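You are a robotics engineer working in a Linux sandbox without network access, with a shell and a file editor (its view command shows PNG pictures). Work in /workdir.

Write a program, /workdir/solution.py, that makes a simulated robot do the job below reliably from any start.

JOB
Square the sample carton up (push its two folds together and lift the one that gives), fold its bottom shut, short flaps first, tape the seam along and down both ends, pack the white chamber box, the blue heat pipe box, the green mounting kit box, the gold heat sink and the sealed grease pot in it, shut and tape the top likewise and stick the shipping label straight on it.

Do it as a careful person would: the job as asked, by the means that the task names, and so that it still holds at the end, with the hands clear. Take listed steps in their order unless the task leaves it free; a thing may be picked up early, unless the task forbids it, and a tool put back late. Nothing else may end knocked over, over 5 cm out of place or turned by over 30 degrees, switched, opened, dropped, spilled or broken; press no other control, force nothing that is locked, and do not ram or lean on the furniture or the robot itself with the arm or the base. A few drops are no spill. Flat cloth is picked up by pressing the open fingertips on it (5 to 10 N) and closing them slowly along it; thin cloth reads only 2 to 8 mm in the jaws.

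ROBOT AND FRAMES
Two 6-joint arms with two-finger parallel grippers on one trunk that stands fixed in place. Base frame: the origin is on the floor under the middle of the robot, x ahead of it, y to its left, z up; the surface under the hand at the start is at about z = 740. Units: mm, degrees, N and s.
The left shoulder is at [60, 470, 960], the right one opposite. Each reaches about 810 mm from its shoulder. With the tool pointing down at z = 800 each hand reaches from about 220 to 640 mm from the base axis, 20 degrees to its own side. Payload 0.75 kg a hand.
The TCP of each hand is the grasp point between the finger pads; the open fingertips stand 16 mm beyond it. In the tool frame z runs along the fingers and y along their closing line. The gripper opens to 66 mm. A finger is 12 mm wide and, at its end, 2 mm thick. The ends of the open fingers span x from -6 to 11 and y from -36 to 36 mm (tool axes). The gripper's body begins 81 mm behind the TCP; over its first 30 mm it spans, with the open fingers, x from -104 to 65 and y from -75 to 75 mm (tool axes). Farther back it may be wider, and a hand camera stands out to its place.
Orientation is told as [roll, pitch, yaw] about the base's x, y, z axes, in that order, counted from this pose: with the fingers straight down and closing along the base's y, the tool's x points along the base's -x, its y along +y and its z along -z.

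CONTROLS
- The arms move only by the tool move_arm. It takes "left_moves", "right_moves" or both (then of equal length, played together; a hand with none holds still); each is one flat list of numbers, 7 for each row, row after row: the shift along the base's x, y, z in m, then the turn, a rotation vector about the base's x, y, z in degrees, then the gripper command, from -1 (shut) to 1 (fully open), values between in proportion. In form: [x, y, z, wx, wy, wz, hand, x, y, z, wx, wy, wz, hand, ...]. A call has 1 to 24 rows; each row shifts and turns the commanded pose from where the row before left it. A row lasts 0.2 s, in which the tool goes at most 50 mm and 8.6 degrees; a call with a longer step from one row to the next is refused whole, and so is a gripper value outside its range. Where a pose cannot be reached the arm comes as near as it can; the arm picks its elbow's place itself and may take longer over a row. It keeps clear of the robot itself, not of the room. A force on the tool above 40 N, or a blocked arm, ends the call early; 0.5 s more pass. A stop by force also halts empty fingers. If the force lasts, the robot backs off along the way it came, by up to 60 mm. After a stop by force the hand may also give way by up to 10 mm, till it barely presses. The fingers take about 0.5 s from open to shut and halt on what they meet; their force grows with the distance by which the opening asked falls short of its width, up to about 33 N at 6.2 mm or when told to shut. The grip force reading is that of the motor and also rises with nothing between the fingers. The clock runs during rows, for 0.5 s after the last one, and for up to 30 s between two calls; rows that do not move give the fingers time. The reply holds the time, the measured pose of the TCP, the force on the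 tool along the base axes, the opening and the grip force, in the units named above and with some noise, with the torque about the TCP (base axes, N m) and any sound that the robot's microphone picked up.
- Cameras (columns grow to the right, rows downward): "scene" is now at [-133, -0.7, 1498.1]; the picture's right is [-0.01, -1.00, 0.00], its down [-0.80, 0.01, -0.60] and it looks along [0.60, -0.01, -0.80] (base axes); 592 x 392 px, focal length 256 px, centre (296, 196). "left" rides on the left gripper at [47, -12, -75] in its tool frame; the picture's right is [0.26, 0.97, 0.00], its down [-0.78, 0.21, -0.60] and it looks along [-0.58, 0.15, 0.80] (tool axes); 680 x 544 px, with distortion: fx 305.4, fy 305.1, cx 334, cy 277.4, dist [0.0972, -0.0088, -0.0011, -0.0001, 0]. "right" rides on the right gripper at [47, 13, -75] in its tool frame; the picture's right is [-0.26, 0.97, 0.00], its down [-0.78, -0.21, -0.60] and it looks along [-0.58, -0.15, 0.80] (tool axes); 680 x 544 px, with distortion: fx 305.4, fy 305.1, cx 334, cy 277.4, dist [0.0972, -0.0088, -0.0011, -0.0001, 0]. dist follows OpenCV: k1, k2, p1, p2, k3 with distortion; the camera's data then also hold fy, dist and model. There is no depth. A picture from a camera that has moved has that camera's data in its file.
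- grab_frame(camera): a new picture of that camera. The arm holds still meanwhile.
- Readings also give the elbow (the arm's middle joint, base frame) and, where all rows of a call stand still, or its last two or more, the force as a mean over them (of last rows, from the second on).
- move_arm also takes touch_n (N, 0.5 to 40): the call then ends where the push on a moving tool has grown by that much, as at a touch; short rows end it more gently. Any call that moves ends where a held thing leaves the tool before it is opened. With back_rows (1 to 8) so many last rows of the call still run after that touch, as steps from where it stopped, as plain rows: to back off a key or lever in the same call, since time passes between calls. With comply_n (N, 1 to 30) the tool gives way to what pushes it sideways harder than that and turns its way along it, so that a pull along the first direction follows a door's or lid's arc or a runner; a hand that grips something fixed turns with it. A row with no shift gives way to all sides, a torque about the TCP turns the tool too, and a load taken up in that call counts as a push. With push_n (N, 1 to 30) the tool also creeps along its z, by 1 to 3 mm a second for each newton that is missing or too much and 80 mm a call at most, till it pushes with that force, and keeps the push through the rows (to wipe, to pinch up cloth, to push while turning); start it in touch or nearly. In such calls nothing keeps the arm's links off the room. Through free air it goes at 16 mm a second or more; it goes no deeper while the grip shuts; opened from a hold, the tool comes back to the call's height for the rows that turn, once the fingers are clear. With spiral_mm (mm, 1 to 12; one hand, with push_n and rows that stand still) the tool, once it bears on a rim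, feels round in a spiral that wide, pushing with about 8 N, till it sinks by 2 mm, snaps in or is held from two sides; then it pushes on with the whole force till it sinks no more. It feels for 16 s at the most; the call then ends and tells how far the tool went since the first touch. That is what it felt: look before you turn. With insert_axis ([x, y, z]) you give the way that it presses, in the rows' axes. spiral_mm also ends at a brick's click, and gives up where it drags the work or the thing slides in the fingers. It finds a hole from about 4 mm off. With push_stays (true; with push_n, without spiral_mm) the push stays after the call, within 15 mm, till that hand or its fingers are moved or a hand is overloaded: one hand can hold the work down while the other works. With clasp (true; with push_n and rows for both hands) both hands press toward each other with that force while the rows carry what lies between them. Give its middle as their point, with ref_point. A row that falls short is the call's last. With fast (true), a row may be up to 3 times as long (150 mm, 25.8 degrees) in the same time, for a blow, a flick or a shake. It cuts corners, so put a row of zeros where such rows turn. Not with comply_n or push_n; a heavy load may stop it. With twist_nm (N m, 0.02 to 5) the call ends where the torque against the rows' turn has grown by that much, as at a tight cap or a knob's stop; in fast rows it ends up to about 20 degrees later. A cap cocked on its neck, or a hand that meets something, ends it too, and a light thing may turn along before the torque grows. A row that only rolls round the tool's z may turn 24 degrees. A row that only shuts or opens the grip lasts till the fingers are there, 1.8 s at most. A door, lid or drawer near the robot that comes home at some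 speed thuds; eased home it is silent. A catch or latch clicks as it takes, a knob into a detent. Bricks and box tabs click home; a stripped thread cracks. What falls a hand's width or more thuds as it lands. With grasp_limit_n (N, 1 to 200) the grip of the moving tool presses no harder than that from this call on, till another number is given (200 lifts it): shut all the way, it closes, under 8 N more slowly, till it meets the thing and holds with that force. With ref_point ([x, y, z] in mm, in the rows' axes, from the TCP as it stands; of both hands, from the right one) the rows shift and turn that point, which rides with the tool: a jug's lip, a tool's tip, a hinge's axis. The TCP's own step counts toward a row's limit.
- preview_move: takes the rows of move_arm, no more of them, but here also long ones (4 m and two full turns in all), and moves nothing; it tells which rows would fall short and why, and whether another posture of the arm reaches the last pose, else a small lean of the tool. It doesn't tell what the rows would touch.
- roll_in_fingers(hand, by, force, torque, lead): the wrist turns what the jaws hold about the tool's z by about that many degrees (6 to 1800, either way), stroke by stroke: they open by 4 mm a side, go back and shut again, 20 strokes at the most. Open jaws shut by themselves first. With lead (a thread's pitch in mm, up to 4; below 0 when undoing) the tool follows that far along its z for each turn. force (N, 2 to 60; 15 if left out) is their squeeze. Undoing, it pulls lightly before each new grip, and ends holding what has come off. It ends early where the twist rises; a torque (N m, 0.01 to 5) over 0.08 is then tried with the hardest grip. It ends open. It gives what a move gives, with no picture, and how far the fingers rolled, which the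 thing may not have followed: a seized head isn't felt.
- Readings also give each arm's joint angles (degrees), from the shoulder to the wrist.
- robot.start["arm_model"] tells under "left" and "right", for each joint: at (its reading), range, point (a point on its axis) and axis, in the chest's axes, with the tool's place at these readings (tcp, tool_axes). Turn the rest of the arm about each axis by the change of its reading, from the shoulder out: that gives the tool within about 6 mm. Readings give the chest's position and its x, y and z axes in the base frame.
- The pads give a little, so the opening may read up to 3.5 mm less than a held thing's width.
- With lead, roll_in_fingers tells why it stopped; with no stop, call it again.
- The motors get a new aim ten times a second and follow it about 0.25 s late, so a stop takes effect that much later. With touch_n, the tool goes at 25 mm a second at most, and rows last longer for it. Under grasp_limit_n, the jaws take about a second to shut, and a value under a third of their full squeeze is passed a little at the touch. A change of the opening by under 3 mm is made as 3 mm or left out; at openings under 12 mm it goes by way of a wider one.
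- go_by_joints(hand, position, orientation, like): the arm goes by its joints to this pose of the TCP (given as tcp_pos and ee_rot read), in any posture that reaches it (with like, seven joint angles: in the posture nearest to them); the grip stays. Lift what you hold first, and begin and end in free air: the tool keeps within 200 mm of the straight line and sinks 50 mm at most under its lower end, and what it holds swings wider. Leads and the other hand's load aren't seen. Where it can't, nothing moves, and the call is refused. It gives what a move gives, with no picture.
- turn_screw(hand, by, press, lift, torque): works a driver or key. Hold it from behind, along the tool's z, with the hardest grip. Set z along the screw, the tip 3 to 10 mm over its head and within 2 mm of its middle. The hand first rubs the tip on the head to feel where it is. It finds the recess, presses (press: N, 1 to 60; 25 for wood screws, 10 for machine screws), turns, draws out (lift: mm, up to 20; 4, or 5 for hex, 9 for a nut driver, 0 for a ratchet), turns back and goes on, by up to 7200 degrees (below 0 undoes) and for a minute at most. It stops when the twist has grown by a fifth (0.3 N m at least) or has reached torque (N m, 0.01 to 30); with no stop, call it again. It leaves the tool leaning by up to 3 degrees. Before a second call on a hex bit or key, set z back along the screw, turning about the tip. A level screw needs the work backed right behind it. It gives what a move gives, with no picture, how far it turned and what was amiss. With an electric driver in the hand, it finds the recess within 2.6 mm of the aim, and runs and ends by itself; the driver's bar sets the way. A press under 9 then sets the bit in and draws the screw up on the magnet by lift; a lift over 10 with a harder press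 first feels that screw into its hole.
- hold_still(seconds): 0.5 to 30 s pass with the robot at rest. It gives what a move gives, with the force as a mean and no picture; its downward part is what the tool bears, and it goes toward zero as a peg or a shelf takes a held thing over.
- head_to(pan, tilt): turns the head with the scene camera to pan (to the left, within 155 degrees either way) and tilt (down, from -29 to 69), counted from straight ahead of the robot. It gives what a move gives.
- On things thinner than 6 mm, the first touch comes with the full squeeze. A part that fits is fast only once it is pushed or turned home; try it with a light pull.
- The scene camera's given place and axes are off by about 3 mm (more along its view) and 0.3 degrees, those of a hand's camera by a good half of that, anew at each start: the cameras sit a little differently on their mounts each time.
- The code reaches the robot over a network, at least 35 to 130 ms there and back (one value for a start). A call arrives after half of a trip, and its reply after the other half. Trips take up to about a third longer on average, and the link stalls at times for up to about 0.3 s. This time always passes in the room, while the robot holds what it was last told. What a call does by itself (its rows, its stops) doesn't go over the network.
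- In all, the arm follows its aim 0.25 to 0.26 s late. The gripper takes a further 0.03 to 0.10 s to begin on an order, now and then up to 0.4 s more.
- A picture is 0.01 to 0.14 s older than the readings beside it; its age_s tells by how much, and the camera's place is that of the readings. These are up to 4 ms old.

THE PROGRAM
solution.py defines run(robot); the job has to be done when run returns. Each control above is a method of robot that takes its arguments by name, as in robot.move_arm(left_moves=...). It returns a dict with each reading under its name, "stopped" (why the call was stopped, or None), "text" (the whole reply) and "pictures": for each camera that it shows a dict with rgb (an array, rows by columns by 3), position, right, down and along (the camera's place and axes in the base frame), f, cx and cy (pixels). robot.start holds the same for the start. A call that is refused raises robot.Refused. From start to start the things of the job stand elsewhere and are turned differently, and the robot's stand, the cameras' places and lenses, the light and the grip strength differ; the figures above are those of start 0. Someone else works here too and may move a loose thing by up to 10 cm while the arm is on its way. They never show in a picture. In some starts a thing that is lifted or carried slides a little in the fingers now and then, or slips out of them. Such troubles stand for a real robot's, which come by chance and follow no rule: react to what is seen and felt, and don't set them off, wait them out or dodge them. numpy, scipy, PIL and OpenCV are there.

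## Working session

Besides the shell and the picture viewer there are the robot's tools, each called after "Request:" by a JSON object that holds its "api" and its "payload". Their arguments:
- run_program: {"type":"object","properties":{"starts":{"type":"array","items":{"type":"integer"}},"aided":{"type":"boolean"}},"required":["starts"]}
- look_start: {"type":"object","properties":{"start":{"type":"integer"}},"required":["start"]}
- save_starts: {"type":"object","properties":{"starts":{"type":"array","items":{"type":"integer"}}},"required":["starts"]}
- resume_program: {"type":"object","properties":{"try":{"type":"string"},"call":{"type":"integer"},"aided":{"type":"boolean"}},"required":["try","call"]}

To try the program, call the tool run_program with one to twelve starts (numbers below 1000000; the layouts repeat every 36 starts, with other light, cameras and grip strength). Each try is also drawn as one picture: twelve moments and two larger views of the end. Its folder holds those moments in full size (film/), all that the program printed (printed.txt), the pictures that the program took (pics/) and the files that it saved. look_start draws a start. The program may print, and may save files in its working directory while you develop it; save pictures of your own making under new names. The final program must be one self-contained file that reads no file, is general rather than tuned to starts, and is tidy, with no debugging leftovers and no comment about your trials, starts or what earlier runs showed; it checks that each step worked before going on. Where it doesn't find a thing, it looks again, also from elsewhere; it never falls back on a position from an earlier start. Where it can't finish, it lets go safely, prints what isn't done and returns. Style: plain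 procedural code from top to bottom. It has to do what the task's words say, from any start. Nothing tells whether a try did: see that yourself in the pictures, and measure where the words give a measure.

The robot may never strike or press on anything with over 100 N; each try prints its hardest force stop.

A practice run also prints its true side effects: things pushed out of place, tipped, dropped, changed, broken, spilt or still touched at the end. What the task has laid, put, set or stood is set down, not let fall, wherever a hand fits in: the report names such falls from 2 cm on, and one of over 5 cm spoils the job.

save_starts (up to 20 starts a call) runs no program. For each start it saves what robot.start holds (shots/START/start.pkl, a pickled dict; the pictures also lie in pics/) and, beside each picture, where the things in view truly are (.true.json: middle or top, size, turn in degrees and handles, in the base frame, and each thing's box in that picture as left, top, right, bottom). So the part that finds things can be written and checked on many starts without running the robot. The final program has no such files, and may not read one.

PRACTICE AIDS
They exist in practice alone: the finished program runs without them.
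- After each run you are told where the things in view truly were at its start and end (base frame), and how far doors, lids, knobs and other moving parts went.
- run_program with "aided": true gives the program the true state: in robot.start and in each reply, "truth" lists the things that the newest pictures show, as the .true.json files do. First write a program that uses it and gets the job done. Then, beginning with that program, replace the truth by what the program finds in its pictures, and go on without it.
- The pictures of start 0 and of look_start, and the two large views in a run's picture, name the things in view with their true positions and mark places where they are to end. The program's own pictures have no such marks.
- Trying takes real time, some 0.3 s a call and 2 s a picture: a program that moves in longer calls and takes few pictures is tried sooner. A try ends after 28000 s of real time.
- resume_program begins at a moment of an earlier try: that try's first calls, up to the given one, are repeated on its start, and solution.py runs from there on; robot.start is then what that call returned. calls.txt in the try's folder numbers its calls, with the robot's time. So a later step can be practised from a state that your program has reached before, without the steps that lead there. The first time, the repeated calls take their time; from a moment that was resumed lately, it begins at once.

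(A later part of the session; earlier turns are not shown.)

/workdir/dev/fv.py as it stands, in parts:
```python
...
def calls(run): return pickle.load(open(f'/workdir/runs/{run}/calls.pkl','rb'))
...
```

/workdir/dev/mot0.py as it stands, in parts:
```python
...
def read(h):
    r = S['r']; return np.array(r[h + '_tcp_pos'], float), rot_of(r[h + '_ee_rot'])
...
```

```bash
cd /workdir; cat fin/5_carton.py; cat fin/9_run.py; cat dev/wrap.py
```

```text
def between(keys, step=30):
    """States of the carton, in small steps through the given ones."""
    states = keys[:1]
    for a, b in zip(keys, keys[1:]):
        turn = turn_of(b[1] @ a[1].T); n = int(max(np.linalg.norm(b[0] - a[0]) / step, (np.linalg.norm(turn) + abs(b[2] - a[2])) / 6.5)) + 1
        states += [(a[0] + (b[0] - a[0]) * t, turn_by(turn * t) @ a[1], a[2] + (b[2] - a[2]) * t) for t in np.arange(1, n + 1) / n]
    return states
def carton_near(place, by, turn):
    p, R, _ = S['carton']
    return np.linalg.norm(p[:2] - place[:2]) < by and abs(wrap(yaw_of(R) - place[2])) < turn
def rim_of(carton):
    """Points round the flat carton's edge."""
    spots = [(x, 0, z) for x in range(-205, 206, 41) for z in (-137, 137)] + [(x, 0, z) for x in (-205, 205) for z in (-90, -45, 0, 45, 90)]
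    return carton[0] + A(*spots) @ carton[1].T
def drag_way():
    """States of the flat carton on the way to where it is opened that keeps it clearest of the gun and the feeder."""
    start = A(*S['carton'][0][:2], yaw_of(S['carton'][1])); end = S['flat at']; fixed = S['things']['gun'] + S['things']['label'] + S['things']['leaflet']
    ways = [between([lying(*start), lying(*start + (end - start) * A(shift, shift, turn)), lying(*end)], 20) for shift, turn in ((0.5, 0.5), (0.9, 0.3), (0.3, 0.9))]
    return max(ways, key=lambda way: min(25, box_gap(np.array([rim_of(state) for state in way[1:]]), fixed).min()))
def place_flat():
    """Drags the flat carton under two fingertips to where both hands can open it."""
    see_carton(lying)
    if S['carton'][2] > 8 or carton_near(S['flat at'], 14, 4): return
    way = drag_way()
    def hand(h, state, z, bearing=False): return pressing(h, (state[0] + state[1] @ A(135 * SIDE[h], 0, 0)) * A(1, 1, 0) + (TABLE + 12 + z) * UP, bearing)
    reach(**{h: [hand(h, way[0], 55)] + [hand(h, state, 0, True) for state in way] for h in HANDS})
    go(step=20, wait=1, **{h: hand(h, way[0], 20) for h in HANDS}); settle(*HANDS); top = touch(**{h: hand(h, way[0], 0) for h in HANDS})
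    track(20, **{h: [hand(h, state, top[h], True) for state in way + way[-1:]] + [hand(h, way[-1], z) for z in (5, 20, 60)] for h in HANDS})
    see_carton(lying, near=S['flat at'])
    need(carton_near(S['flat at'], 25, 7), 'the flat carton did not come along')
def square_up():
    """The left hand backs one fold while the right pushes the other, lifts it, and bends the walls past square."""
    place_flat(); p, R, start = S['carton']
    if start > 75: return
    e = R[:, 0]; a = np.cross(UP, e); c = p * A(1, 1, 0) + TABLE * UP - 20 * a + 85 * (1 - cos(start)) * e; floor = np.zeros(3)
    def backing(out, z, tilt=18): return at_tip(c - (205 + out) * e + z * UP, leaning(-e, tilt), 50, -3)
    def fork(tip, tilt=25, gap=40):
        axes = frame(-e * sin(tilt) - UP * cos(tilt), x=-a)
        return at_tip(tip + floor, axes, gap, y=np.sign(axes[:, 1] @ e) * gap / 2)
    def beside(out, z): return fork(c + (205 + out) * e + z * UP)
    def arc(t, up=0, wider=0):
        fold = c + (35 - np.interp(t, (30, 70), (0, 5)) + WIDE * cos(t)) * e + (4 + WIDE * sin(t)) * UP
        press = 3 * (e * sin(t) - UP * cos(t)) - 12 * (e * cos(max(t, 62)) + UP * sin(max(t, 62)))
        squeeze = np.interp(t, (9, 25, 50, 70), (22, 13, 2, 0)) * unit(c - 205 * e - fold)
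        tip = fold + press * np.interp(t, (10, 35), (0, 1)) + squeeze + up * UP
        return fork(tip, np.interp(t, (20, 60, 100, 160), (25, 40, 40, 10)), np.interp(t, (60, 84), (40, 16)) + wider)
    def backed_at(t): return backing(np.interp(t, (30, 50, 88), (-5, -3, 2)), np.interp(t, (30, 88), (4, 13)), np.interp(t, (24, 88), (18, 44)))
    def span():
        (left, L), (right, M) = (fk(h, joints(h)) for h in HANDS)
        return np.linalg.norm(right + M @ A(0, 20 * np.sign(M[:, 1] @ e), 16) - left - 16 * L[:, 2])
    def crack_open():
        reach(right=[beside(14, 70), arc(88), arc(138)], left=[backing(12, 70)]); go(step=20, wait=1, right=beside(14, 22), left=backing(12, 18)); settle(*HANDS)
        floor[2] = 2 + touch(right=beside(14, 2))['right']
        go(step=7, wait=1, right=beside(12, 9), left=backing(12, 2)); S['trim']['right'][2] -= 0.6 * lag('right')[2]
        for _ in range(4):
            go(step=6, right=beside(-19, 9), left=backing(-5, 3)); miss = lag('right')[2] + 2.5
            if abs(miss) < 2: break
            go(step=7, wait=1, right=beside(12, 9), left=backing(2, 3)); S['trim']['right'][2] -= 0.8 * miss
        flat = span(); track(right=[arc(t) for t in (3.5, 5, 7, 9, 12)]); track(right=[arc(t) for t in (15, 19, 24)])
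        track(right=[arc(t) for t in (30, 36)], left=[backed_at(t) for t in (30, 36)])
        if span() < flat - 7: return 36
        track(20, right=[arc(t) for t in (30, 24, 18, 12, 7)] + [beside(-10, 9), beside(14, 10)]); go(left=backing(12, 4))
        raise Trouble('the flat carton did not give')
    if start < 8: start = crack_open()
    else:
        ways = {'right': [shifted(arc(start), v) for v in (45 * e + 45 * UP, 35 * e + 10 * UP, 0)], 'left': [shifted(backed_at(start), v) for v in (60 * UP - 25 * e, 8 * UP - 20 * e, 0)]}
        reach(**ways); track(15, **ways)
    angles = [t for t in (30, 36, 42, 48, 54, 60, 66, 72, 78, 84, 88) if t > start]
    track(right=[arc(t) for t in angles], left=[backed_at(t) for t in angles])
    track(left=[shifted(goal('left'), up * UP - out * e) for out, up in ((8, 3), (18, 14), (35, 40), (60, 80), (85, 120), (110, 160), (140, 190))])
    track(right=[arc(t) for t in [*np.linspace(88, 139, 10)[1:]] + [139] * 15])
    track(right=[arc(t, 2) for t in np.linspace(139, 104, 7)[1:]] + [arc(t, up, 14) for t, up in ((98, 6), (93, 11), (88, 20), (85, 40), (85, 75))])
    middle = c - 85 * e + 20 * a; note_carton(lying(middle[0], middle[1], yaw_of(R), 90)); see_carton(lying)
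    need(75 < S['carton'][2] < 108, 'the carton did not stay open')
def clasp(ways, lifted):
    """Both hands close on the carton (first three poses), carry it to just over the table, land it, and draw off (last three)."""
    reach(**ways); go(wait=1, **{h: way[1] for h, way in ways.items()}); settle(*HANDS)
    go(step=7, wait=1, **{h: way[2] for h, way in ways.items()}); S['aloft'] = True
    track(**{h: way[3:-3] + way[-4:-3] for h, way in ways.items()}); down = land(27, *HANDS); S['aloft'] = False; note_carton(lifted)
    track(**{h: dense([shifted(pose, (3 - down) * UP) for pose in way[-3:]]) for h, way in ways.items()})
def stand_up():
    """Clasps the tube by its short walls and stands it bottom upward."""
    if S['carton'][1][2, 2] < 0.5:
        see_carton(lying); p, R, _ = S['carton']; end = standing(*S['fold at'])
        halfway = A(*(p + end[0])[:2] / 2, TABLE + 182), Rz((yaw_of(R) + S['fold at'][2]) / 2) @ Rx(45), 90
        way = between([(p, R, 90), (p + 40 * UP, R, 90), halfway] + [standing(*S['fold at'], up=up) for up in (26, 16, 10)])
        def hand(h, carton, off, up=0):
            normal, w = A(SIDE[h], 0, 0), A(0, -0.9, 0.436); axes = carton[1] @ frame(w * sin(6) - normal * cos(6), x=w + 0.5 * normal)
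            return at_tip(carton[0] + carton[1] @ (normal * (LONG / 2 + CARD + off) + A(0, 35, 0)) + up * UP, axes, 66, -3)
        clasp({h: [hand(h, way[0], 40, 70), hand(h, way[0], 22)] + [hand(h, state, -12) for state in way] + [hand(h, way[-1], *off) for off in ((6, 0), (25, 0), (45, 60))] for h in HANDS}, end)
    see_carton(standing)
def hinge_of(carton, wall):
    """The middle of the hinge of a wall's upper flap, and its axes: along the hinge, inward, and out of the tube."""
    p, R, angle = carton; middle, axes, half = carton_boards(angle)[3 * wall]
    return p + R @ (middle + half[2] * UP), R @ axes
def on_flap(wall, fold, radius, off=0):
    """A point off the outer face of a wall's upper flap when that is folded in so far."""
    hinge, axes = hinge_of(S['carton'], wall); inward, out = axes[:, 1], axes[:, 2]
    return hinge + radius * (out * cos(fold) + inward * sin(fold)) + (CARD / 2 + off) * (out * sin(fold) - inward * cos(fold))
def long_wall(h): return 1 - int(SIDE[h])
def short_wall(h): return 2 - int(SIDE[h])
def fold_short():
    """Bends both short flaps far down, so that they spring back to level."""
    def hand(h, fold, off=0):
        tip = on_flap(short_wall(h), fold, np.interp(fold, (0, 90, 120, 160), (58, 47, 47, 55)), off)
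        return at_tip(tip, leaning(SIDE[h] * S['carton'][1][:, 0], np.interp(fold, (0, 80, 125, 160), (52, 40, 36, 8))), 0, np.interp(fold, (35, 60), (-3, 8)))
    ways = {h: [shifted(hand(h, 0, 25), 50 * UP), hand(h, 0, 25), hand(h, 0, 8)] + [hand(h, fold) for fold in np.linspace(8, 153, 15)] for h in HANDS}
    reach(**ways); track(**{h: dense(way) for h, way in ways.items()}); rest(4)
    missed = max(np.linalg.norm(lag(h)) for h in HANDS)
    track(**{h: [hand(h, fold) for fold in np.linspace(153, 75, 7)[1:]] + [backed(hand(h, 75), by) for by in (30, 70)] for h in HANDS})
    see_carton(standing, 0, 88)
    need(missed < 20, 'the short flaps did not go down')
def steer():
    """Takes the standing carton by its long flaps and turns it so that its seam suits the hand that tapes."""
    see_carton(standing, 0, 88); p, R, angle = S['carton']
    if carton_near(S['tape at'], 15, 5): return
    way = between([S['carton'], (p + 10 * UP, R, angle), standing(*S['tape at'], up=10), standing(*S['tape at'], up=-1)]); ways = {}
    def pinch(h, carton):
        hinge, axes = hinge_of(carton, long_wall(h))
        return hinge + axes @ A(25, 0, FLAP - 11), frame(-axes @ A(sin(42), 0, cos(42)), x=axes[:, 0]), None
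    for h in HANDS:
        held = [pinch(h, state) for state in way]
        ways[h] = [shifted(backed(held[0], 15), 42 * UP, 56)] + held + [shifted(held[-1], 48 * UP, 56)]
    reach(**ways); go(step=15, wait=1, **{h: poses[1] for h, poses in ways.items()}); jaws(left=0, right=0)
    track(**{h: poses[2:-1] + poses[-2:-1] for h, poses in ways.items()}); note_carton(way[-1], (0, 0), (88, 88))
    jaws(left=56, right=56); go(step=20, **{h: poses[-1] for h, poses in ways.items()})
    see_carton(standing, 0, 88)
    need(carton_near(S['tape at'], 25, 8), 'the carton did not turn with the hands')
def long_hand(h, fold, off=0, along=0):
    """The hand that pushes its long flap inward."""
    _, R, _ = S['carton']; tip = on_flap(long_wall(h), fold, np.interp(fold, (0, 90), (58, 50)), off) + along * R[:, 0]
    return at_tip(tip, leaning(-SIDE[h] * R[:, 1], np.interp(fold, (0, 90), (48, 42)) - 8 * SIDE[h]), 0, np.interp(fold, (35, 60), (-3, 8)))
def release_long(posture, along):
    """Holds the long flaps down till their creases have set, lets them rise, and checks that they stay over the short ones."""
    rest(4)
    track(**{h: [long_hand(h, fold, 0, along[h]) for fold in (80, 65, 50, 40)] + [backed(long_hand(h, 40, 0, along[h]), by) for by in (25, 50)] for h in HANDS})
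    note_carton(S['carton'], (52, 52), (88, 88))
    need(see_carton(posture, 52, 88).min() > 35, 'the long flaps did not fold')
def fold_long():
    ways = {h: [shifted(long_hand(h, 0, 25), 50 * UP), long_hand(h, 0, 25), long_hand(h, 0, 8)] + [long_hand(h, fold) for fold in np.linspace(8, 97, 10)] for h in HANDS}
    reach(**ways); track(**{h: dense(way) for h, way in ways.items()})
    release_long(standing, {'left': 0, 'right': 0})
def turn_over():
    """Clasps the long walls, turns the carton end over end and stands it on its taped bottom."""
    if S['carton'][0][2] > TABLE + FLAP:
        see_carton(standing, 90, 90); p, R, _ = S['carton']; end = upright(*S['pack at']); low = end[0][2]
        def hand(h, share, z, off=-8.5):
            normal, w = A(0, -SIDE[h], 0), Ry(210) @ UP; lean = np.interp(share, (0, 1), (-12, 20))
            C = Rz(yaw_of(R) + wrap(S['pack at'][2] - yaw_of(R)) * share) @ Ry(-180 * share); middle = A(*(p + (end[0] - p) * share)[:2], z)
            return at_tip(middle + C @ (normal * (WIDE / 2 + CARD / 2 + off) - 18 * UP), C @ frame(-normal * cos(lean) - w * sin(lean), x=-w), 66, np.interp(share, (0.2, 0.55), (-3, 8)))
        rising = [(0, p[2] + z) for z in (0, 25, 50)] + [(share, TABLE + 200) for share in np.linspace(0.02, 0.9, 21)]
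        sinking = [(0.94, low + 125), (0.97, low + 95)] + [(1, low + z) for z in (65, 40, 26, 18)] + [(1, low + 18, 6), (1, low + 23, 25), (1, low + 145, 45)]
        clasp({h: [shifted(hand(h, 0, p[2], 40), 90 * UP), hand(h, 0, p[2], 22)] + [hand(h, *state) for state in rising + sinking] for h in HANDS}, end)
    see_carton(upright)
def fold_out():
    """Bends the long top flaps outward, which makes room for the hands."""
    def hand(h, fold, radius, off=0): return at_tip(on_flap(long_wall(h), fold, radius, -CARD - off), leaning(-SIDE[h] * S['carton'][1][:, 1], 30), 0, 8)
    bent = [(fold, np.interp(fold, (-85, 0), (52, 62)), np.interp(fold, (-35, 0), (0, 14))) for fold in np.linspace(0, -86, 10)]
    ways = {h: [shifted(hand(h, 0, 64, 30), 55 * UP), hand(h, 0, 64, 30)] + [hand(h, *state) for state in bent] for h in HANDS}
    reach(**ways); track(25, **{h: dense(way) for h, way in ways.items()}); rest(4)
    track(**{h: [hand(h, fold, 55) for fold in (-70, -55, -40)] + [shifted(hand(h, -30, 60), z * UP) for z in (15, 50)] for h in HANDS})
    note_carton(S['carton'], (-46, -46))
    need(see_carton(upright, -46).max() < -25, 'the long flaps did not stay out')
def shut_top():
    """Folds the short flaps, holds both with the left hand's open fingers, and folds the long ones over them."""
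    see_carton(upright, -44); p, R, _ = S['carton']; e, a = R[:, 0], R[:, 1]; along = {'left': -25, 'right': 65}
    def short(h, fold, off=0):
        lean = UP - SIDE[h] * 0.42 * a + SIDE[h] * e * np.interp(fold, (0, 70), (0.3, 0.3 if h == 'right' else 0))
        tip = on_flap(short_wall(h), fold, np.interp(fold, (0, 90), (60, 52 if h == 'right' else 62)), off + np.interp(fold, (0, 70), (3, 0)))
        return at_tip(tip - SIDE[h] * 38 * a, frame(-lean, x=-SIDE[h] * a), 0)
    def wedge(x, z, jaw=66): return at_tip(p + R @ A(x, 38, HALF[1] + z), short('left', 90)[1], jaw)
    ways = {h: [shifted(short(h, 0, 22), 55 * UP), short(h, 0, 22)] + [short(h, fold) for fold in np.linspace(0, 105 + 5 * SIDE[h], 12)] for h in HANDS}
    reach(**ways); track(25, **{h: dense(way) for h, way in ways.items()})
    track(12, left=[wedge(-42, -9, 30)] + [wedge(x, z) for x, z in ((-24, -9), (-10, -12), (0, -15), (0, -22), (0, -22))])
    track(25, right=[shifted(short('right', 90), R @ A(*by)) for by in ((0, 0, 0), (15, -15, 30), (20, -60, 85))])
    for h in ('right', 'left'):
        way = [backed(long_hand(h, -62, 10, along[h]), 70), long_hand(h, -62, 10, along[h])] + [long_hand(h, fold, 0, along[h]) for fold in np.linspace(-52, 94, 14)]
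        track(30, **{h: dense([shifted(goal(h), 0, 0), shifted(way[0], 35 * UP), way[0]])}); settle(h); track(30, **{h: dense(way)})
        if h == 'right': track(20, left=[wedge(0, 10), wedge(0, 50, 0), shifted(wedge(0, 90, 0), 40 * a)])
    release_long(upright, along)
def begin(robot):
    S.update(robot=robot, reply=robot.start, things={'leaflet': []}, places={}, packed=[], unsure=set(), aloft=False, pan=0, sounds=[])
    S.update({key: {} for key in ('aim', 'goal', 'way', 'trim', 'load', 'held')}); S['gun held'] = S['way back'] = None
    S.update(offset={h: np.zeros(6) for h in HANDS}, fix={name: np.zeros(6) for name in HANDS + ('scene',)}, jaw={h: 66.0 for h in HANDS})
    for h in HANDS: carry(h); take_stock(h)
    S['reply'] = robot.head_to(pan=0, tilt=52)
def let_go():
    """Sets down whatever the hands still hold, opens them and draws them clear."""
    if S['gun held'] is not None and width('right') > 15:
        for h in ('right', 'left'): draw_back(h, 40 * UP)
        park('left'); put_gun()
    if S['way back'] and width(S['way back'][0]) > 15:
        h, way = S['way back']; draw_back(h, 60 * UP); travel(**{h: (solve(h, way[0]), 0)}); set_down(h, way, 66)
    if S['aloft']: land(min(goal(h)[0][2] for h in HANDS) - TABLE - 60, *HANDS)
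    S['aloft'] = False; S['gun held'] = S['way back'] = None
    for h in HANDS:
        carry(h); jaws(**{h: min(66, max(S['jaw'][h], width(h) + 14))})
    for h in HANDS: draw_back(h, 15 * UP - 45 * goal(h)[1][:, 2])
    park(*HANDS)
def draw_back(h, by):
    if np.abs(S['goal'][h] - PARKED[h]).max() > 4 and ik(h, shifted(goal(h), by), np.sign(S['goal'][h][4])) is not None: go(step=12, **{h: shifted(goal(h), by)})
STEPS = ((survey, 3, 'finding the things'), (clear_table, 6, 'clearing the table'), (square_up, 6, 'squaring the carton up'), (stand_up, 2, 'standing it bottom upward'), (fold_short, 2, 'folding the short bottom flaps'), (steer, 3, 'turning it for the tape'), (fold_long, 2, 'folding the long bottom flaps'), (tape_bottom, 3, 'taping the bottom'), (turn_over, 2, 'turning the carton over'), (fold_out, 2, 'opening its top'), (pack, 8, 'packing the goods'), (shut_top, 2, 'shutting the top'), (tape_top, 3, 'taping the top'), (stick_label, 2, 'sticking the label on'))
def succeeds(step, tries):
    """Does a step; after a failure it lets go and begins it anew."""
    for _ in range(tries):
        try:
            step(); return True
        except (Trouble, S['robot'].Refused) as trouble: print(f'{step.__name__}: {trouble}')
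        try: let_go()
        except (Trouble, S['robot'].Refused) as trouble: print(f'letting go: {trouble}')
    return False
def run(robot):
    begin(robot)
    for n, (step, tries, _) in enumerate(STEPS):
        if not succeeds(step, tries):
            print('Not done: ' + '; '.join(words for _, _, words in STEPS[n:]) + '.'); return
    park(*HANDS); print('The carton is packed, taped and labelled.')
# ---- development wrapper ----
import pickle, time, glob
cv2.setNumThreads(1)
CALLS = []; LOG = open('log.txt', 'w'); T = {}; SEEN = {}; D = {'call0': 0}
FULL = {'white': 'white chamber box', 'blue': 'blue heat pipe box', 'green': 'green mounting kit box', 'gold': 'gold heat sink', 'pot': 'sealed grease pot', 'label': 'shipping label', 'gun': 'red tape gun', 'stuck label': 'shipping label'}
def fmt(v):
    if isinstance(v, (np.ndarray, list, tuple)): return '[' + ' '.join(fmt(x) for x in v) + ']'
    if isinstance(v, (float, np.floating)): return f'{v:.2f}'.rstrip('0').rstrip('.') if abs(v) < 3 else f'{v:.0f}'
    return str(v)
def log(*a): print(len(CALLS) + D['call0'], *[fmt(v) for v in a], file=LOG, flush=True)
def ints(v): return np.round(v).astype(int)
def caller(): return '<'.join([f.name for f in traceback.extract_stack() if f.name not in ('call', 'caller', 'send', 'play', 'track', 'go', 'succeeds', 'run', '<module>', 'run_all', 'step', 'spied', '<lambda>')][:-4:-1])
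class Spy:
    def __init__(s, robot): s.r = robot; s.start = robot.start; s.Refused = robot.Refused
    def __getattr__(s, name):
        def call(**kw):
            try: r = getattr(s.r, name)(**kw)
            except s.Refused as e: log('REFUSED', name, str(e)[:200], caller()); raise
            for t in r.get('truth', []):
                n = t['name']; old = T.get(n)
                if old and n in FULL.values() and n != FULL['gun'] and n != FULL['label'] and not any(len(S['held'][h]) or S['jaw'][h] < 5 for h in HANDS) and np.linalg.norm(A(*old['centre']) - t['centre']) > 12 and SEEN[n] == len(CALLS) - 1: log('JUMPED', n, old['centre'], t['centre'], caller())
                T[n] = t; SEEN[n] = len(CALLS)
            CALLS.append((name, kw, {k: v for k, v in r.items() if k not in ('pictures',)}, pickle.loads(pickle.dumps({k: S.get(k) for k in ('aim', 'goal', 'offset', 'fix', 'gun held', 'carton')})), caller()))
            if r['stopped']: log('STOP', r['stopped'][:75], caller())
            extra = [l for l in r['text'].splitlines() if not any(l.startswith(k) for k in ('time_s', 'left_', 'right_', 'chest', 'head pan', 'left joints', 'right joints', 'taken', 'stops so far'))]
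            if extra and not r['stopped'] and not all(set(l.replace(',', '').split()) <= {'heard:', 'rip'} for l in extra): log('TEXT', ' | '.join(extra)[:160], caller())
            return r
        return call
def live(n): return T[n] if SEEN.get(n) == len(CALLS) - 1 else None
def spy(name, after):
    f = globals()[name]
    def spied(*a, **k):
        r = f(*a, **k)
        try: after(r, *a, **k)
        except Exception as e: log('spy failed', name, repr(e))
        return r
    globals()[name] = spied
def flaps(end): return [T.get(f'sample carton {w} {end} flap', {}).get('now') for w in ('front', 'back', 'left', 'right')]
def carton_error():
    c = live('sample carton'); p, R, angle = S['carton']
    if not c: return ''
    return fmt(ints(p + R @ carton_boards(angle)[0][0] - c['centre'] if R[2, 2] < 0.5 else min((p + s * R[:, 1] * WIDE / 2 - c['centre'] for s in (-1, 1)), key=np.linalg.norm))) + f" {wrap(yaw_of(R) - c['yaw'], 180):.0f}"
def after_locate(r, cams, name, hide, near=None, *a):
    t = T.get(FULL[name]); period = 360 if name in ('gun', 'label') else 180
    if near is not None or r[1] > 0.5: log('see' if near is not None else 'seek', name, len(cams), ints(r[0]), r[1], *(['err', ints([*(r[0][:2] - t['centre'][:2]), wrap(r[0][2] - t['yaw'], period)])] if t else []))
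spy('locate', after_locate)
spy('find_carton', lambda r, *a: r[1] > 0.55 or log('fit', ints(r[0]), r[1]) if not D.update(share=r[1]) else 0)
spy('see_carton', lambda r, *a, **k: log('carton', ints([*S['carton'][0][:2], yaw_of(S['carton'][1]), S['carton'][2]]), ints(r), D['share'], 'err', carton_error(), flaps('top' if S['carton'][0][2] < 800 and S['carton'][1][2, 2] > 0.5 else 'bottom') if T else ''))
spy('calibrate', lambda r, *a: log('cal', S['offset']['left'].round(1), S['offset']['right'].round(1), 'err', carton_error()))
spy('find_held_gun', lambda r, *a: log('held', r[0].round(1), r[1], width('right'), gun_error(r[0])))
def gun_error(x):
    g = live(FULL['gun'])
    if not g: return ''
    p, R = fk('right', joints('right')); d = p + R @ gun_in_tool(x)[0] - g['centre']
    return 'err(e a z) ' + fmt(ints(S['carton'][1].T @ d))
spy('tape_shows', lambda r, *a: D.setdefault('tape', []).append(int(100 * r)))
spy('tape_gaps', lambda r, *a: log('tape', D.pop('tape'), r))
def after_put(r, name, h, turn, lean, target, carton=None):
    t = T.get(FULL[name]); log('put', name, h, lean, ints(target[0]), *(['err', ints(t['centre'] - target[0]), ints(wrap(t['yaw'] - yaw_of(target[1]), 180)), t['tilt']] if t and live(FULL[name]) else []))
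spy('move_good', after_put)
spy('touch', lambda r, **k: log('touch', [round(float(v), 1) for v in r.values()]))
spy('lay_tape', lambda r: log('laid', ''.join(s[0] for s in S['sounds']), width('right')) or S['sounds'].__delitem__(slice(0, -1)))
spy('land', lambda r, *a: log('land', r, [lag(h)[2] for h in a[1:]], [S['reply'][h + '_force'][2] for h in a[1:]]))
spy('draw_nearer', lambda r, name: log('drew', name, T.get(FULL[name], {}).get('centre')))
spy('label_plan', lambda r: log('label plan', ints(r[0][0]), ints(yaw_of(r[0][1])), ints(r[3]), ints(r[4])))
def checkpoint(name):
    n = len(CALLS) + D['call0']; pickle.dump(({k: v for k, v in S.items() if k != 'robot'}, n, T), open(f'ck_{name}.pkl', 'wb')); pickle.dump(CALLS, open('calls.pkl', 'wb'))
    log('==', name, float(S['reply']['time_s']), f'cpu {time.process_time():.0f}')
def succeeds(step, tries):
    checkpoint(step.__name__)
    for _ in range(min(tries, TRIES)):
        try:
            step(); return True
        except (Trouble, S['robot'].Refused) as trouble: log('TROUBLE', trouble, '@', '<'.join(f.name for f in traceback.extract_tb(trouble.__traceback__)[::-1] if f.name not in ('need', 'spied', 'succeeds')))
        try: let_go()
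        except (Trouble, S['robot'].Refused) as trouble: log('LETGO', trouble)
    return False
def run(robot):
    watchdog(WATCH); robot = Spy(robot); first = 0
    try:
        if RESUME:
            state, D['call0'], truth = pickle.load(open(f'/workdir/runs/{RESUME[0]}/ck_{RESUME[1]}.pkl', 'rb')); S.update(state, robot=robot); T.update(truth); SEEN.update({n: -9 for n in T}); first = [s[0].__name__ for s in STEPS].index(RESUME[1])
        else: begin(robot)
        for step, tries, _ in STEPS[first:]:
            if not succeeds(step, tries): return log('GAVE UP')
            if step.__name__ == LAST: return checkpoint('last')
        park(*HANDS); log('DONE', float(S['reply']['time_s']), f'cpu {time.process_time():.0f}')
    except Exception: log('CRASH', traceback.format_exc()[-900:])
    finally: pickle.dump(CALLS, open('calls.pkl', 'wb'))
```

```bash
cd /workdir; ls; ls runs 2>/dev/null | tail -5; cat dev/gl.py; cat dev/t14.py; cat dev/sum.sh
```

```text
__pycache__
dev
fin
fin_bak1
fin_bak2
pics
runs
shots
solution.py
start0
v
033_start26
033_start5
033_start6
033_start8
033_start9
"""gl.py run first last [call0]: roller in the carton's frame, commanded / believed / true; twist about the tool's z"""
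exec(open('/workdir/dev/fv.py').read())
C=calls(sys.argv[1]); o=int(sys.argv[4]) if len(sys.argv)>4 else 0
def I(v): return str(np.round(v).astype(int).tolist()).replace(',','')
for i in range(int(sys.argv[2])-o,min(len(C),int(sys.argv[3])-o)+1):
    name,kw,r,st,who=C[i-1]
    if name!='move_arm' or 'right_moves' not in kw or st['gun held'] is None: continue
    T={t['name']:t for t in r.get('truth',[])}; g=T.get('red tape gun'); c=T.get('sample carton'); cp,cR,_=st['carton']; m,G=gun_in_tool(st['gun held'])
    def roller(q): p,R=fk('right',q); return cR.T@(p+R@(m+G@ROLLER)-cp)-A(0,0,TOP),np.degrees(np.arctan2(*(cR.T@R@G@A(-1,0,0))[[2,0]]*A(1,-1)))
    q=jo(r,'right')+st['offset']['right']; a,ra=roller(st['goal']['right']); b,rb=roller(q); s=''
    if g:
        u=cR.T@(A(*g['handles'][0])-g['centre']); rise=np.degrees(np.arctan2(u[2],-u[0]))+10.8; Gt=A((0,1,0),(0,0,-1),(-1,0,0))@Rz(90-rise)
        cc=min((A(*c['centre'])+k*86*cR[:,1] for k in (-1,1)),key=lambda v:np.linalg.norm(v-cp)) if c else cp; s=f"true {I(cR.T@(A(*g['centre'])-cc)+Gt@ROLLER-A(0,1.5*u[1],TOP))} {rise:.0f} piv {-np.degrees(u[1]/94):.0f} y{wrap(g['yaw']-yaw_of(cR),180):.0f} t{g['tilt']} c{I((cR.T@(cc-cp))[:2])}"
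    if np.abs(b[1])>60: continue
    tw=fk('right',jo(r,'right'))[1][:,2]@r['right_ft_torque']
    print(i+o,'cmd',I(a),f'{ra:.0f}','bel',I(b),f'{rb:.0f}',s,f'T {tw:.2f}',r['right_width'],' '.join(l[6:] for l in r['text'].splitlines() if l.startswith('heard')))
exec(open('/workdir/dev/fv.py').read())
"""per stroke: far wall and near wall force/lateral"""
for pat in sys.argv[1:]:
  for run in sorted(glob.glob(f'/workdir/runs/{pat}'),key=lambda s:int(s.split('t')[-1])):
    C=calls(run.split('/')[-1]); out=[]; free=0
    for i,(name,kw,r,st,who) in enumerate(C):
        if name!='move_arm' or 'right_moves' not in kw or st['gun held'] is None or not who.startswith('roll'): continue
        T={t['name']:t for t in r.get('truth',[])}; g=T.get('red tape gun'); c=T.get('sample carton'); cp,cR,_=st['carton']
        if not g: continue
        u=cR.T@(A(*g['handles'][0])-g['centre']); rise=np.degrees(np.arctan2(u[2],-u[0]))+10.8; Gt=A((0,1,0),(0,0,-1),(-1,0,0))@Rz(90-rise)
        cc=min((A(*c['centre'])+k*86*cR[:,1] for k in (-1,1)),key=lambda v:np.linalg.norm(v-cp)) if c else cp
        p=cR.T@(A(*g['centre'])-cc)+Gt@ROLLER-A(0,1.5*u[1],TOP); tw=fk('right',jo(r,'right'))[1][:,2]@r['right_ft_torque']; n=len(kw['right_moves'])//7
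        rip='R' if 'rip' in r['text'].split('heard')[-1] and 'heard' in r['text'] else '-'
        if p[0]>150 and p[2]<-50: free=tw; seen=set(); out.append(f'\n  {i+1} y{p[1]:.0f}')
        elif n>=5 and p[0]>125 and rise>98 and 'far' not in seen: seen.add('far'); out.append(f'FAR F{(free-tw)/(0.2*sin(rise+10)):.1f}{rip} y{p[1]:.0f}')
        elif 70<p[0]<110 and 'top' not in seen: seen.add('top'); out.append(f'TOP y{p[1]:.0f}')
        elif who.startswith('roll<along') and p[0]<-90 and 'end' not in seen: seen.add('end'); out.append(f'END T{tw:.1f} y{p[1]:.0f}')
        elif who.startswith('roll<down') and n>=6 and p[2]<-35 and 'near' not in seen: seen.add('near'); out.append(f'NEAR F{(tw-0.3*cos(rise+10))/(0.2*sin(rise+10)):.1f}{rip} y{p[1]:.0f} z{p[2]:.0f}')
    if out: print(run[-11:].strip('/'),*out[1:] if 0 else [o.replace('\n ',' ||') for o in out])
#!/bin/bash
# sum.sh RUN [pattern] : short summary per start
cd /workdir/runs; for d in $(ls -d $1_start* | sort -t t -k3 -n); do echo "#$d $(grep -E ' == ' $d/log.txt | tail -1 | cut -d' ' -f1,3,4)"; grep -E "${2:-TROUBLE|LETGO|CRASH|REFUSED|JUMPED|DONE|GAVE|spy failed|Error}" $d/log.txt | sed 's/ (the readings are fro.*@/ @/; s/the force on the tool passed its limit at/force/; s/stopped in //' | cut -c1-${W:-150} | head -${N:-7}; done
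```

```bash
cd /workdir; python3 dev/t14.py '033_start*' | cut -c1-330; grep -n -E "== tape_bottom|held|laid|TROUBLE" runs/033_start1/log.txt | head; sed -n '/^def up_far_end/,/^def along_top/p' fin_bak2/7_tape.py
```

```text
033_start0  || 180 y0  || 181 y1 FAR F1.9- y1  || 226 y-6 FAR F3.2- y-6
033_start1  || 207 y-3 FAR F3.5- y-1 TOP y2 END T-0.8 y-2 NEAR F4.3R y-3 z-54  || 290 y0 FAR F2.7- y-0 TOP y2 END T-0.7 y-3 NEAR F3.8R y-1 z-57
033_start2  || 204 y-7 FAR F3.8R y-11 TOP y7 END T-0.9 y-3 NEAR F4.3R y-6 z-63  || 275 y-7 FAR F3.7- y-5  || 320 y2 FAR F3.6- y1 TOP y-4
033_start5  || 175 y-0 FAR F3.6- y-1 TOP y0 END T-0.8 y-5 NEAR F3.4R y-9 z-57  || 243 y-0 FAR F3.3- y1 TOP y2 END T-0.8 y1 NEAR F4.0- y-15 z-55  || 307 y5 FAR F3.9- y1 TOP y-1 END T-0.8 y-3 NEAR F3.7R y-18 z-59
033_start6  || 181 y-4 FAR F1.4- y-0  || 225 y7 FAR F4.2- y11 TOP y11 END T-0.7 y14 NEAR F4.5R y-9 z-58  || 288 y13 FAR F3.4- y10 TOP y19 END T-0.7 y18 NEAR F4.3R y5 z-54
033_start8  || 204 y-0  || 205 y1 FAR F3.0- y1 TOP y16 END T-0.6 y12 NEAR F3.2R y-21 z-62  || 274 y7 FAR F2.0- y7
033_start9  || 194 y0  || 195 y3 FAR F2.3- y1  || 242 y-6  || 243 y-3 FAR F3.6- y-3 TOP y3 END T-0.8 y-10 NEAR F4.2R y-17 z-62  || 321 y-1  || 322 y2 FAR F2.8- y0
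033_start13  || 152 y-5 FAR F1.4- y-3  || 195 y-19 FAR F1.8- y-16
033_start15  || 182 y15 FAR F3.7- y14
033_start22  || 198 y-1 FAR F3.1- y-2 TOP y2 END T-0.8 y-4 NEAR F4.7R y-2 z-59  || 263 y2 FAR F2.7- y3
033_start24  || 181 y4 FAR F3.1- y6 TOP y8 END T-0.8 y2 NEAR F4.4R y-4 z-50  || 246 y13  || 247 y16 FAR F3.8R y14 TOP y12 END T-0.6 y8 NEAR F4.2R y1 z-52  || 312 y13  || 313 y14  || 314 y13 FAR F2.6- y15 TOP y15 END T-0.8 y11 NEAR F3.2R y8 z-52
44:193 == tape_bottom 361 cpu 40
47:203 held [-47 -5 -7 -0.5] 0.72 22 err(e a z) [2 -7 -2]
49:242 laid rrrrrrrrrrs 22
52:255 TROUBLE tape is lacking on the far end @ tape_seam<tape_bottom
55:266 TROUBLE the grip missed the tape gun @ take_gun<tape_seam<tape_bottom
59:286 held [-48 -5 -6 -0.3] 0.61 22 err(e a z) [2 -7 -2]
61:322 laid srrrrrrrrrrs 22
64:335 TROUBLE tape is lacking on the far end @ tape_seam<tape_bottom
def up_far_end():
    """Rolls the tape up the far end and onto the top."""
    roll([(END + x, z, 110) for x, z in ((24, -70), (12, -69), (2, -63), (-7, -56), (-15, -49), (-24, -42), (-26, -33), (-27, -24), (-28, -16), (-28, -8))])
    _, z, _ = roll_until([(END - 28, z, 110) for z in range(4, 50, 4)], -0.3)
    for z in (z + 9, z + 18, z + 27):
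        roll([(END - 26, z, 110), (END - 24, z, 110), (END - 22, z / 2, 106), (END - 23, 0, 102), (END - 28, -5, 98), (85, -6, 92), (85, -6, 92)])
        if twist() > -0.45: return
        roll([(END - 24, 0, 104)])
    raise Trouble('the roller did not get onto the top')
def along_top():
```

```bash
cd /workdir; python3 dev/gl.py 033_start1 206 224 | cut -c1-150; echo; python3 dev/gl.py 033_start0 180 200 | cut -c1-150;  echo; grep -E "held|laid" runs/030_start3/log.txt
```

```text
206 cmd [162 -5 -20] 122 bel [160 -8 -30] 122 true [164 -1 -26] 122 piv -1 y1 t90 c[0 1] T -0.16 21.8 
207 cmd [158 -5 -62] 128 bel [157 -9 -71] 128 true [162 -3 -68] 128 piv -1 y1 t90 c[0 1] T -0.08 21.8 
208 cmd [144 -5 -66] 128 bel [142 -7 -67] 128 true [146 0 -62] 128 piv -1 y1 t90 c[0 1] T -0.14 21.8 
209 cmd [140 -5 -64] 128 bel [139 -7 -66] 128 true [143 0 -63] 128 piv -1 y1 t90 c[0 1] T -0.17 21.8 
210 cmd [136 -5 -62] 128 bel [135 -6 -64] 128 true [140 1 -61] 128 piv -0 y1 t90 c[0 1] T -0.17 21.8 
211 cmd [132 -5 -59] 128 bel [132 -7 -62] 128 true [136 0 -58] 128 piv -1 y1 t90 c[0 1] T -0.15 21.8 
212 cmd [128 -5 -57] 128 bel [131 -7 -60] 127 true [136 -1 -56] 127 piv -0 y0 t90 c[0 1] T -0.33 21.8 
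213 cmd [124 -5 -55] 128 bel [131 -8 -59] 127 true [135 -1 -56] 127 piv -0 y0 t90 c[0 1] T -0.32 21.8 
214 cmd [120 -5 -53] 128 bel [129 -9 -58] 126 true [135 -4 -55] 126 piv -0 y-1 t90 c[0 1] T -0.57 22.0 
215 cmd [117 -5 -4] 127 bel [127 -8 -10] 125 true [135 -1 -11] 123 piv 0 y-1 t90 c[0 1] T -0.59 22.0 
216 cmd [117 -5 4] 126 bel [127 -8 -2] 124 true [136 -1 -4] 122 piv -0 y0 t90 c[0 1] T -0.53 22.0 
217 cmd [117 -5 8] 126 bel [122 -6 8] 126 true [130 4 6] 123 piv 1 y-1 t90 c[0 1] T -0.15 22.0  rip
218 cmd [85 -5 -6] 92 bel [84 -4 9] 93 true [85 2 13] 93 piv 1 y-9 t90 c[0 1] T 0.19 21.8  rip
222 cmd [-122 -5 -17] 38 bel [-31 -1 4] 59 true [-24 0 11] 57 piv -0 y-1 t90 c[-1 -2] T -0.60 22.0  rip, rip, rip, rip
223 cmd [-122 -5 -17] 38 bel [-114 -1 0] 36 true [-108 -2 10] 32 piv -1 y-2 t90 c[-1 -2] T -0.81 22.3  rip, rip
224 cmd [-127 -5 -17] 38 bel [-119 -1 0] 36 true [-112 -2 11] 32 piv -1 y-1 t90 c[-1 -2] T -0.78 22.3 

180 cmd [158 -5 -62] 128 bel [160 -8 -69] 128 true [170 0 -68] 127 piv 1 y0 t93 c[5 -1] T -0.09 21.7 
181 cmd [144 -5 -66] 128 bel [142 -7 -70] 128 true [152 1 -69] 128 piv 1 y0 t93 c[5 -1] T -0.16 21.7 
182 cmd [140 -5 -64] 128 bel [138 -7 -69] 128 true [148 3 -68] 128 piv 1 y0 t93 c[5 -1] T -0.16 21.7 
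183 cmd [136 -5 -62] 128 bel [134 -7 -66] 128 true [144 1 -65] 128 piv 1 y0 t93 c[5 -1] T -0.16 21.7 
184 cmd [132 -5 -59] 128 bel [131 -7 -63] 128 true [141 1 -62] 128 piv 1 y0 t93 c[5 -1] T -0.12 21.7 
185 cmd [128 -5 -57] 128 bel [127 -8 -63] 128 true [137 1 -61] 128 piv 1 y0 t93 c[5 -1] T -0.14 21.7 
186 cmd [124 -5 -55] 128 bel [123 -8 -61] 128 true [135 1 -59] 127 piv 1 y0 t93 c[5 -1] T -0.20 21.7 
187 cmd [120 -5 -53] 128 bel [124 -8 -59] 127 true [134 1 -58] 127 piv 1 y-1 t93 c[5 -1] T -0.35 21.7 
188 cmd [116 -5 -51] 128 bel [122 -9 -58] 127 true [134 -2 -58] 126 piv 1 y-1 t93 c[5 -1] T -0.47 21.7 
189 cmd [113 -5 -4] 127 bel [121 -8 -12] 126 true [135 1 -14] 124 piv 2 y-2 t93 c[5 -1] T -0.43 21.7 
190 cmd [113 -5 4] 126 bel [120 -8 -4] 124 true [133 2 -5] 123 piv 2 y-2 t93 c[5 -1] T -0.43 21.7 
191 cmd [113 -5 8] 126 bel [117 -7 5] 125 true [131 2 3] 124 piv 2 y-2 t94 c[5 -1] T -0.19 21.7 
192 cmd [85 -5 -6] 92 bel [106 -8 2] 89 true [125 1 6] 85 piv 3 y22 t92 c[5 -1] T -0.89 22.2  rip
193 cmd [110 -5 0] 104 bel [115 -8 1] 103 true [131 5 2] 101 piv 3 y-8 t92 c[5 -1] T -0.14 21.9 
194 cmd [85 -5 -6] 92 bel [104 -8 3] 89 true [124 2 6] 85 piv 3 y22 t92 c[5 -1] T -0.80 22.2 
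195 cmd [110 -5 0] 104 bel [114 -9 -3] 103 true [134 6 -4] 100 piv 3 y-13 t93 c[5 -1] T -0.20 22.0 
196 cmd [85 -5 -6] 92 bel [112 -11 -11] 93 true [132 4 -11] 89 piv 3 y53 t92 c[5 -1] T -0.79 22.4  rip
197 cmd [85 -5 -6] 92 bel [102 -10 -11] 90 true [132 4 -11] 83 piv 3 y17 t92 c[5 -1] T -0.88 23.2 
198 cmd [110 -5 0] 104 bel [114 -9 -3] 104 true [133 12 -7] 100 piv 5 y-25 t94 c[5 -1] T -0.08 22.2 
199 cmd [110 -5 40] 104 bel [113 -8 37] 105 true [122 12 37] 104 piv 5 y-19 t95 c[5 -1] T 0.05 21.7 

62 STOP stopped in row 4 (left hand): the held thing left the tool; the commanded p move_good<set_aside<clear_table
62 TROUBLE stopped in row 4 (left hand): the held thing left the tool; the commanded pose is now the measured one @ play<track<move_good<set_aside<clear_table
148 held [-56 -9 -8 -1.2] 0.22 22 err(e a z) [7 -6 1]
175 laid True 1 24
284 held [-55 -8 -8 -1.6] 0.4 22 err(e a z) [6 -4 0]
309 laid True 1 23
```

```bash
cd /workdir; cat dev/t15.py; python3 dev/t15.py 033 | cut -c1-200
```

```text
exec(open('/workdir/dev/fv.py').read())
def I(v): return ' '.join('%.0f'%x for x in v)
for run in sorted(glob.glob(f'/workdir/runs/{sys.argv[1]}_start*'),key=lambda s:int(s.split('t')[-1])):
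    C=calls(run.split('/')[-1]); out=[]
    for i,(name,kw,r,st,who) in enumerate(C):
        if not who.startswith('jaws<take_gun'): continue
        def gun(r): return next((t for t in r.get('truth',[]) if t['name']=='red tape gun'),None)
        g=gun(C[i-1][2]); p,R=fk('right',jo(C[i-1][2],'right')+st['offset']['right']); l=p-fk('right',st['goal']['right'])[0]
        out.append('| %s w%.0f lag %s'%(I(Rz(g['yaw']).T@(p-g['centre'])) if g else '?',r['right_width'],I(l)))
    if out: print(run[-7:].strip('_start'),*out)
0 | -48 -14 -5 w22 lag 0 2 1 | -46 -13 -3 w22 lag 0 1 3 | -45 -14 -4 w27 lag 1 -0 2
1 | -47 -19 -5 w22 lag 0 2 1 | -46 -19 -7 w26 lag 0 2 -1 | -48 -18 -6 w22 lag -0 2 0
2 | -48 -23 -2 w22 lag 1 -1 4 | -48 -20 -2 w21 lag 1 0 4 | -50 -22 -3 w22 lag -0 -1 3
5 | -48 -17 -5 w22 lag -4 2 1 | -47 -18 -6 w22 lag -2 1 0 | -46 -18 -5 w22 lag -1 1 1
6 | -44 -15 -4 w23 lag -0 3 2 | -48 -18 -8 w22 lag -4 -1 -2 | -46 -17 -8 w22 lag -2 0 -2
8 | -46 -13 -5 w22 lag -2 2 1 | -45 -16 -4 w22 lag -1 -0 2 | -42 -16 -5 w27 lag 2 1 1
9 | -36 -17 -2 w22 lag 1 -1 4 | -36 -17 -2 w22 lag 1 -1 4 | -36 -16 -2 w22 lag -0 0 4
13 | -39 -19 -6 w23 lag -1 1 0 | -34 -14 -4 w23 lag 2 5 2 | -37 -18 -6 w27 lag -1 2 -0
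15 | -55 -18 -4 w22 lag 1 -0 2 | -54 -16 -4 w27 lag 0 1 2 | -52 -15 -4 w27 lag 3 2 2
22 | -43 -20 -8 w27 lag 2 0 -2 | -46 -17 -4 w22 lag -2 2 2 | -45 -19 -5 w22 lag -1 1 1
24 | -51 -17 -7 w23 lag -1 0 -1 | -50 -15 -7 w23 lag -1 1 -1 | -50 -15 -6 w23 lag 0 2 -0
```

```bash
cd /workdir; cat > dev/t16.py <<'E'
exec(open('/workdir/dev/fv.py').read())
def I(v): return ' '.join('%.0f'%x for x in v)
for s in sys.argv[2:]:
    C=calls(f'{sys.argv[1]}_start{s}')
    for i,(name,kw,r,st,who) in enumerate(C):
        if not who.startswith('jaws<take_gun'): continue
        print(s,i+1)
        for j in (i-2,i-1,i,i+1,i+2):
            rr=C[j][2]; g=next((t for t in rr.get('truth',[]) if t['name']=='red tape gun'),None)
            print('    ',C[j][4][:28],'t%.1f'%rr['time_s'],'w',rr['right_width'],'ff',rr['right_finger_force'],'F',rr['right_force'],g and (I(g['centre']),g['yaw'],g['tilt']))
E
python3 dev/t16.py 033 1 22 | cut -c1-170 | head -36
```

```text
1 200Traceback (most recent call last):
  File "/workdir/dev/t16.py", line 10, in <module>
    print('    ',C[j][4][:28],'t%.1f'%rr['time_s'],'w',rr['right_width'],'ff',rr['right_finger_force'],'F',rr['right_force'],g and (I(g['centre']),g['yaw'],g['tilt']))
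                                      ~~^^^^^^^^^^
KeyError: 'time_s'
```

```bash
cd /workdir; sed -i "s/rr=C\[j\]\[2\]; g=/rr=C[j][2]\n            if 'right_width' not in rr or j<i-1: continue\n            g=/" dev/t16.py; python3 dev/t16.py 033 1 22 | cut -c1-170 | head -36
```

```text
1 200
     take_gun<tape_seam<tape_bott t373.0 w 49.9 ff 0.0 F [2.3, -0.7, 3.5] ('369 -431 769', 10.0, 0)
     jaws<take_gun<tape_seam t374.6 w 22.3 ff 33.0 F [-1.0, -1.3, 9.5] ('368 -430 772', 9.0, 5)
     take_gun<tape_seam<tape_bott t378.4 w 21.8 ff 30.7 F [-6.0, 4.2, 1.3] ('380 -479 809', 13.0, 56)
     take_gun<tape_seam<tape_bott t380.6 w 21.8 ff 31.3 F [7.3, -4.6, -7.5] ('379 -413 948', -7.0, 56)
1 266
     take_gun<tape_seam<tape_bott t498.0 w 49.9 ff 0.1 F [2.8, -1.2, 4.5] ('370 -425 769', 11.0, 0)
     jaws<take_gun<tape_seam t499.6 w 26.4 ff 33.4 F [-1.0, -1.4, 6.2] ('370 -420 772', 13.0, 6)
     jaws<let_go<_run_code t501.0 w 26.4 ff 33.0 F [-1.4, -1.9, 5.9] ('370 -420 772', 13.0, 6)
     jaws<let_go<_run_code t502.5 w 40.3 ff 0.1 F [-0.6, -1.7, 2.5] ('370 -421 769', 13.0, 0)
1 283
     take_gun<tape_seam<tape_bott t528.1 w 49.9 ff 0.0 F [2.2, -0.8, 4.3] ('370 -421 769', 13.0, 0)
     jaws<take_gun<tape_seam t529.7 w 22.3 ff 32.6 F [4.1, -1.8, 14.5] ('369 -419 772', 13.0, 5)
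     take_gun<tape_seam<tape_bott t533.4 w 21.8 ff 31.4 F [-6.9, 3.8, -0.2] ('384 -468 808', 16.0, 56)
     take_gun<tape_seam<tape_bott t535.6 w 21.8 ff 32.1 F [8.1, -2.0, -8.6] ('383 -404 945', -3.0, 56)
22 174
     take_gun<tape_seam<tape_bott t321.6 w 50.0 ff 0.1 F [3.4, -2.6, 12.6] ('369 -381 769', 10.0, 0)
     jaws<take_gun<tape_seam t323.4 w 27.0 ff 32.9 F [0.8, -1.2, 12.5] ('369 -379 770', 10.0, 1)
     jaws<let_go<_run_code t324.8 w 27.0 ff 32.6 F [2.3, -1.1, 12.6] ('369 -379 770', 10.0, 1)
     jaws<let_go<_run_code t326.4 w 40.2 ff 0.1 F [0.8, 1.2, 12.7] ('369 -379 769', 10.0, 0)
22 191
     take_gun<tape_seam<tape_bott t352.6 w 50.0 ff 0.0 F [3.9, 0.0, 4.2] ('369 -379 769', 10.0, 0)
     jaws<take_gun<tape_seam t354.3 w 22.1 ff 32.7 F [2.7, -0.8, 8.9] ('369 -377 770', 9.0, 1)
     take_gun<tape_seam<tape_bott t358.1 w 21.9 ff 33.3 F [-6.8, 2.7, -0.1] ('381 -426 808', 12.0, 52)
     take_gun<tape_seam<tape_bott t360.3 w 21.6 ff 33.4 F [7.6, -3.4, -7.9] ('383 -363 941', -1.0, 57)
22 256
     take_gun<tape_seam<tape_bott t480.1 w 50.0 ff 0.0 F [2.6, -0.4, 3.4] ('376 -377 769', 10.0, 0)
     jaws<take_gun<tape_seam t481.8 w 22.1 ff 33.0 F [6.1, -0.5, 12.0] ('376 -376 770', 11.0, 1)
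     take_gun<tape_seam<tape_bott t485.6 w 21.9 ff 33.0 F [-7.0, 3.3, 0.8] ('389 -425 808', 13.0, 52)
     take_gun<tape_seam<tape_bott t487.8 w 21.6 ff 33.1 F [7.5, -4.0, -7.3] ('391 -359 943', -2.0, 55)
```

```bash
cd /workdir; grep -vE "see |seek |fit " runs/033_start26/log.txt | cut -c1-170 | sed -n 1,60p; cat fin/4_looking.py | sed -n '/^def survey/,$p'
```

```text
1 == survey 1.1 cpu 0
38 cal [-0.1 -0 0 -0.3 -0.4 0.8] [-1 -0.4 0.1 2.2 1.1 -0.4] err 
40 carton [372 10 -100 2] [3 -1] 1 err  [0 0 0 -0]
57 == clear_table 86 cpu 20
70 land 9 [1.39] [18]
72 put gold left 0 [335 470 755] err [-5 1 0] 1 0
85 land 9 [1.78] [11]
87 put blue left 0 [410 420 753] err [-5 1 0] 0 0
87 == square_up 153 cpu 23
89 carton [372 10 -100 2] [3 -1] 1 err [0 1 0] 0 [0 0 0 -0]
95 touch [0.9 0.5]
98 carton [356 40 -91 2] [0 0] 0.99 err [-1 1 0] 0 [0 0 0 -0]
104 touch [0.3]
111 TROUBLE the right hand cannot reach [339. 129. 870.] @ solve<track<square_up
117 carton [361 89 -91 28] [0 0] 0.94 err [3 2 0] 0 [0.5 0 0 -0]
120 STOP stopped in row 11 (right hand): the held thing left the tool; the commanded square_up<_run_code<_run_module_as_main
122 TROUBLE the right hand cannot reach [344. 143. 889.] @ solve<track<square_up
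130 carton [361 114 -90 32] [0 0] 1 err [1 1 0] 0 [0.6 0 0.9 0]
133 STOP stopped in row 10 (right hand): the held thing left the tool; the commanded square_up<_run_code<_run_module_as_main
135 TROUBLE the right hand cannot reach [343. 152. 897.] @ solve<track<square_up
142 GAVE UP
def survey():
    """Sets the cameras right and finds everything on the table."""
    scene = overview(); S['things']['leaflet'] = find_leaflet(scene); flat = find_flat(scene)
    for pan in (12, -12):
        if flat is None: S['reply'] = S['robot'].head_to(pan=pan, tilt=58); S['pan'] = pan; scene = look('scene'); flat = find_flat(scene)
    need(flat is not None, 'the flat carton was not found')
    note_carton(lying(*flat)); calibrate(scene, flat); before = S['carton'][0]; see_carton(lying)
    need(np.linalg.norm(S['carton'][0] - before) < 6, 'the carton was moved while the cameras were set')
    scene = look('scene'); S['things']['leaflet'] = find_leaflet(scene); S['near edge'], S['left edge'] = find_table(scene)
    seek(('gun', 'label', 'blue', 'green', 'white', 'gold', 'pot'), [scene], least=5)
    S['gun home'] = S['places']['gun']; x = max(345, S['near edge'] + 105)
    y = np.clip(S['places']['gun'][1] + 370, -120, 40); S['flat at'] = A(x + 5, y, -90); S['fold at'] = A(x + 5, max(y, 0), -90)
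    S['tape at'] = A(x, -50, -25); S['pack at'] = A(x - 5, 10, -25)
```

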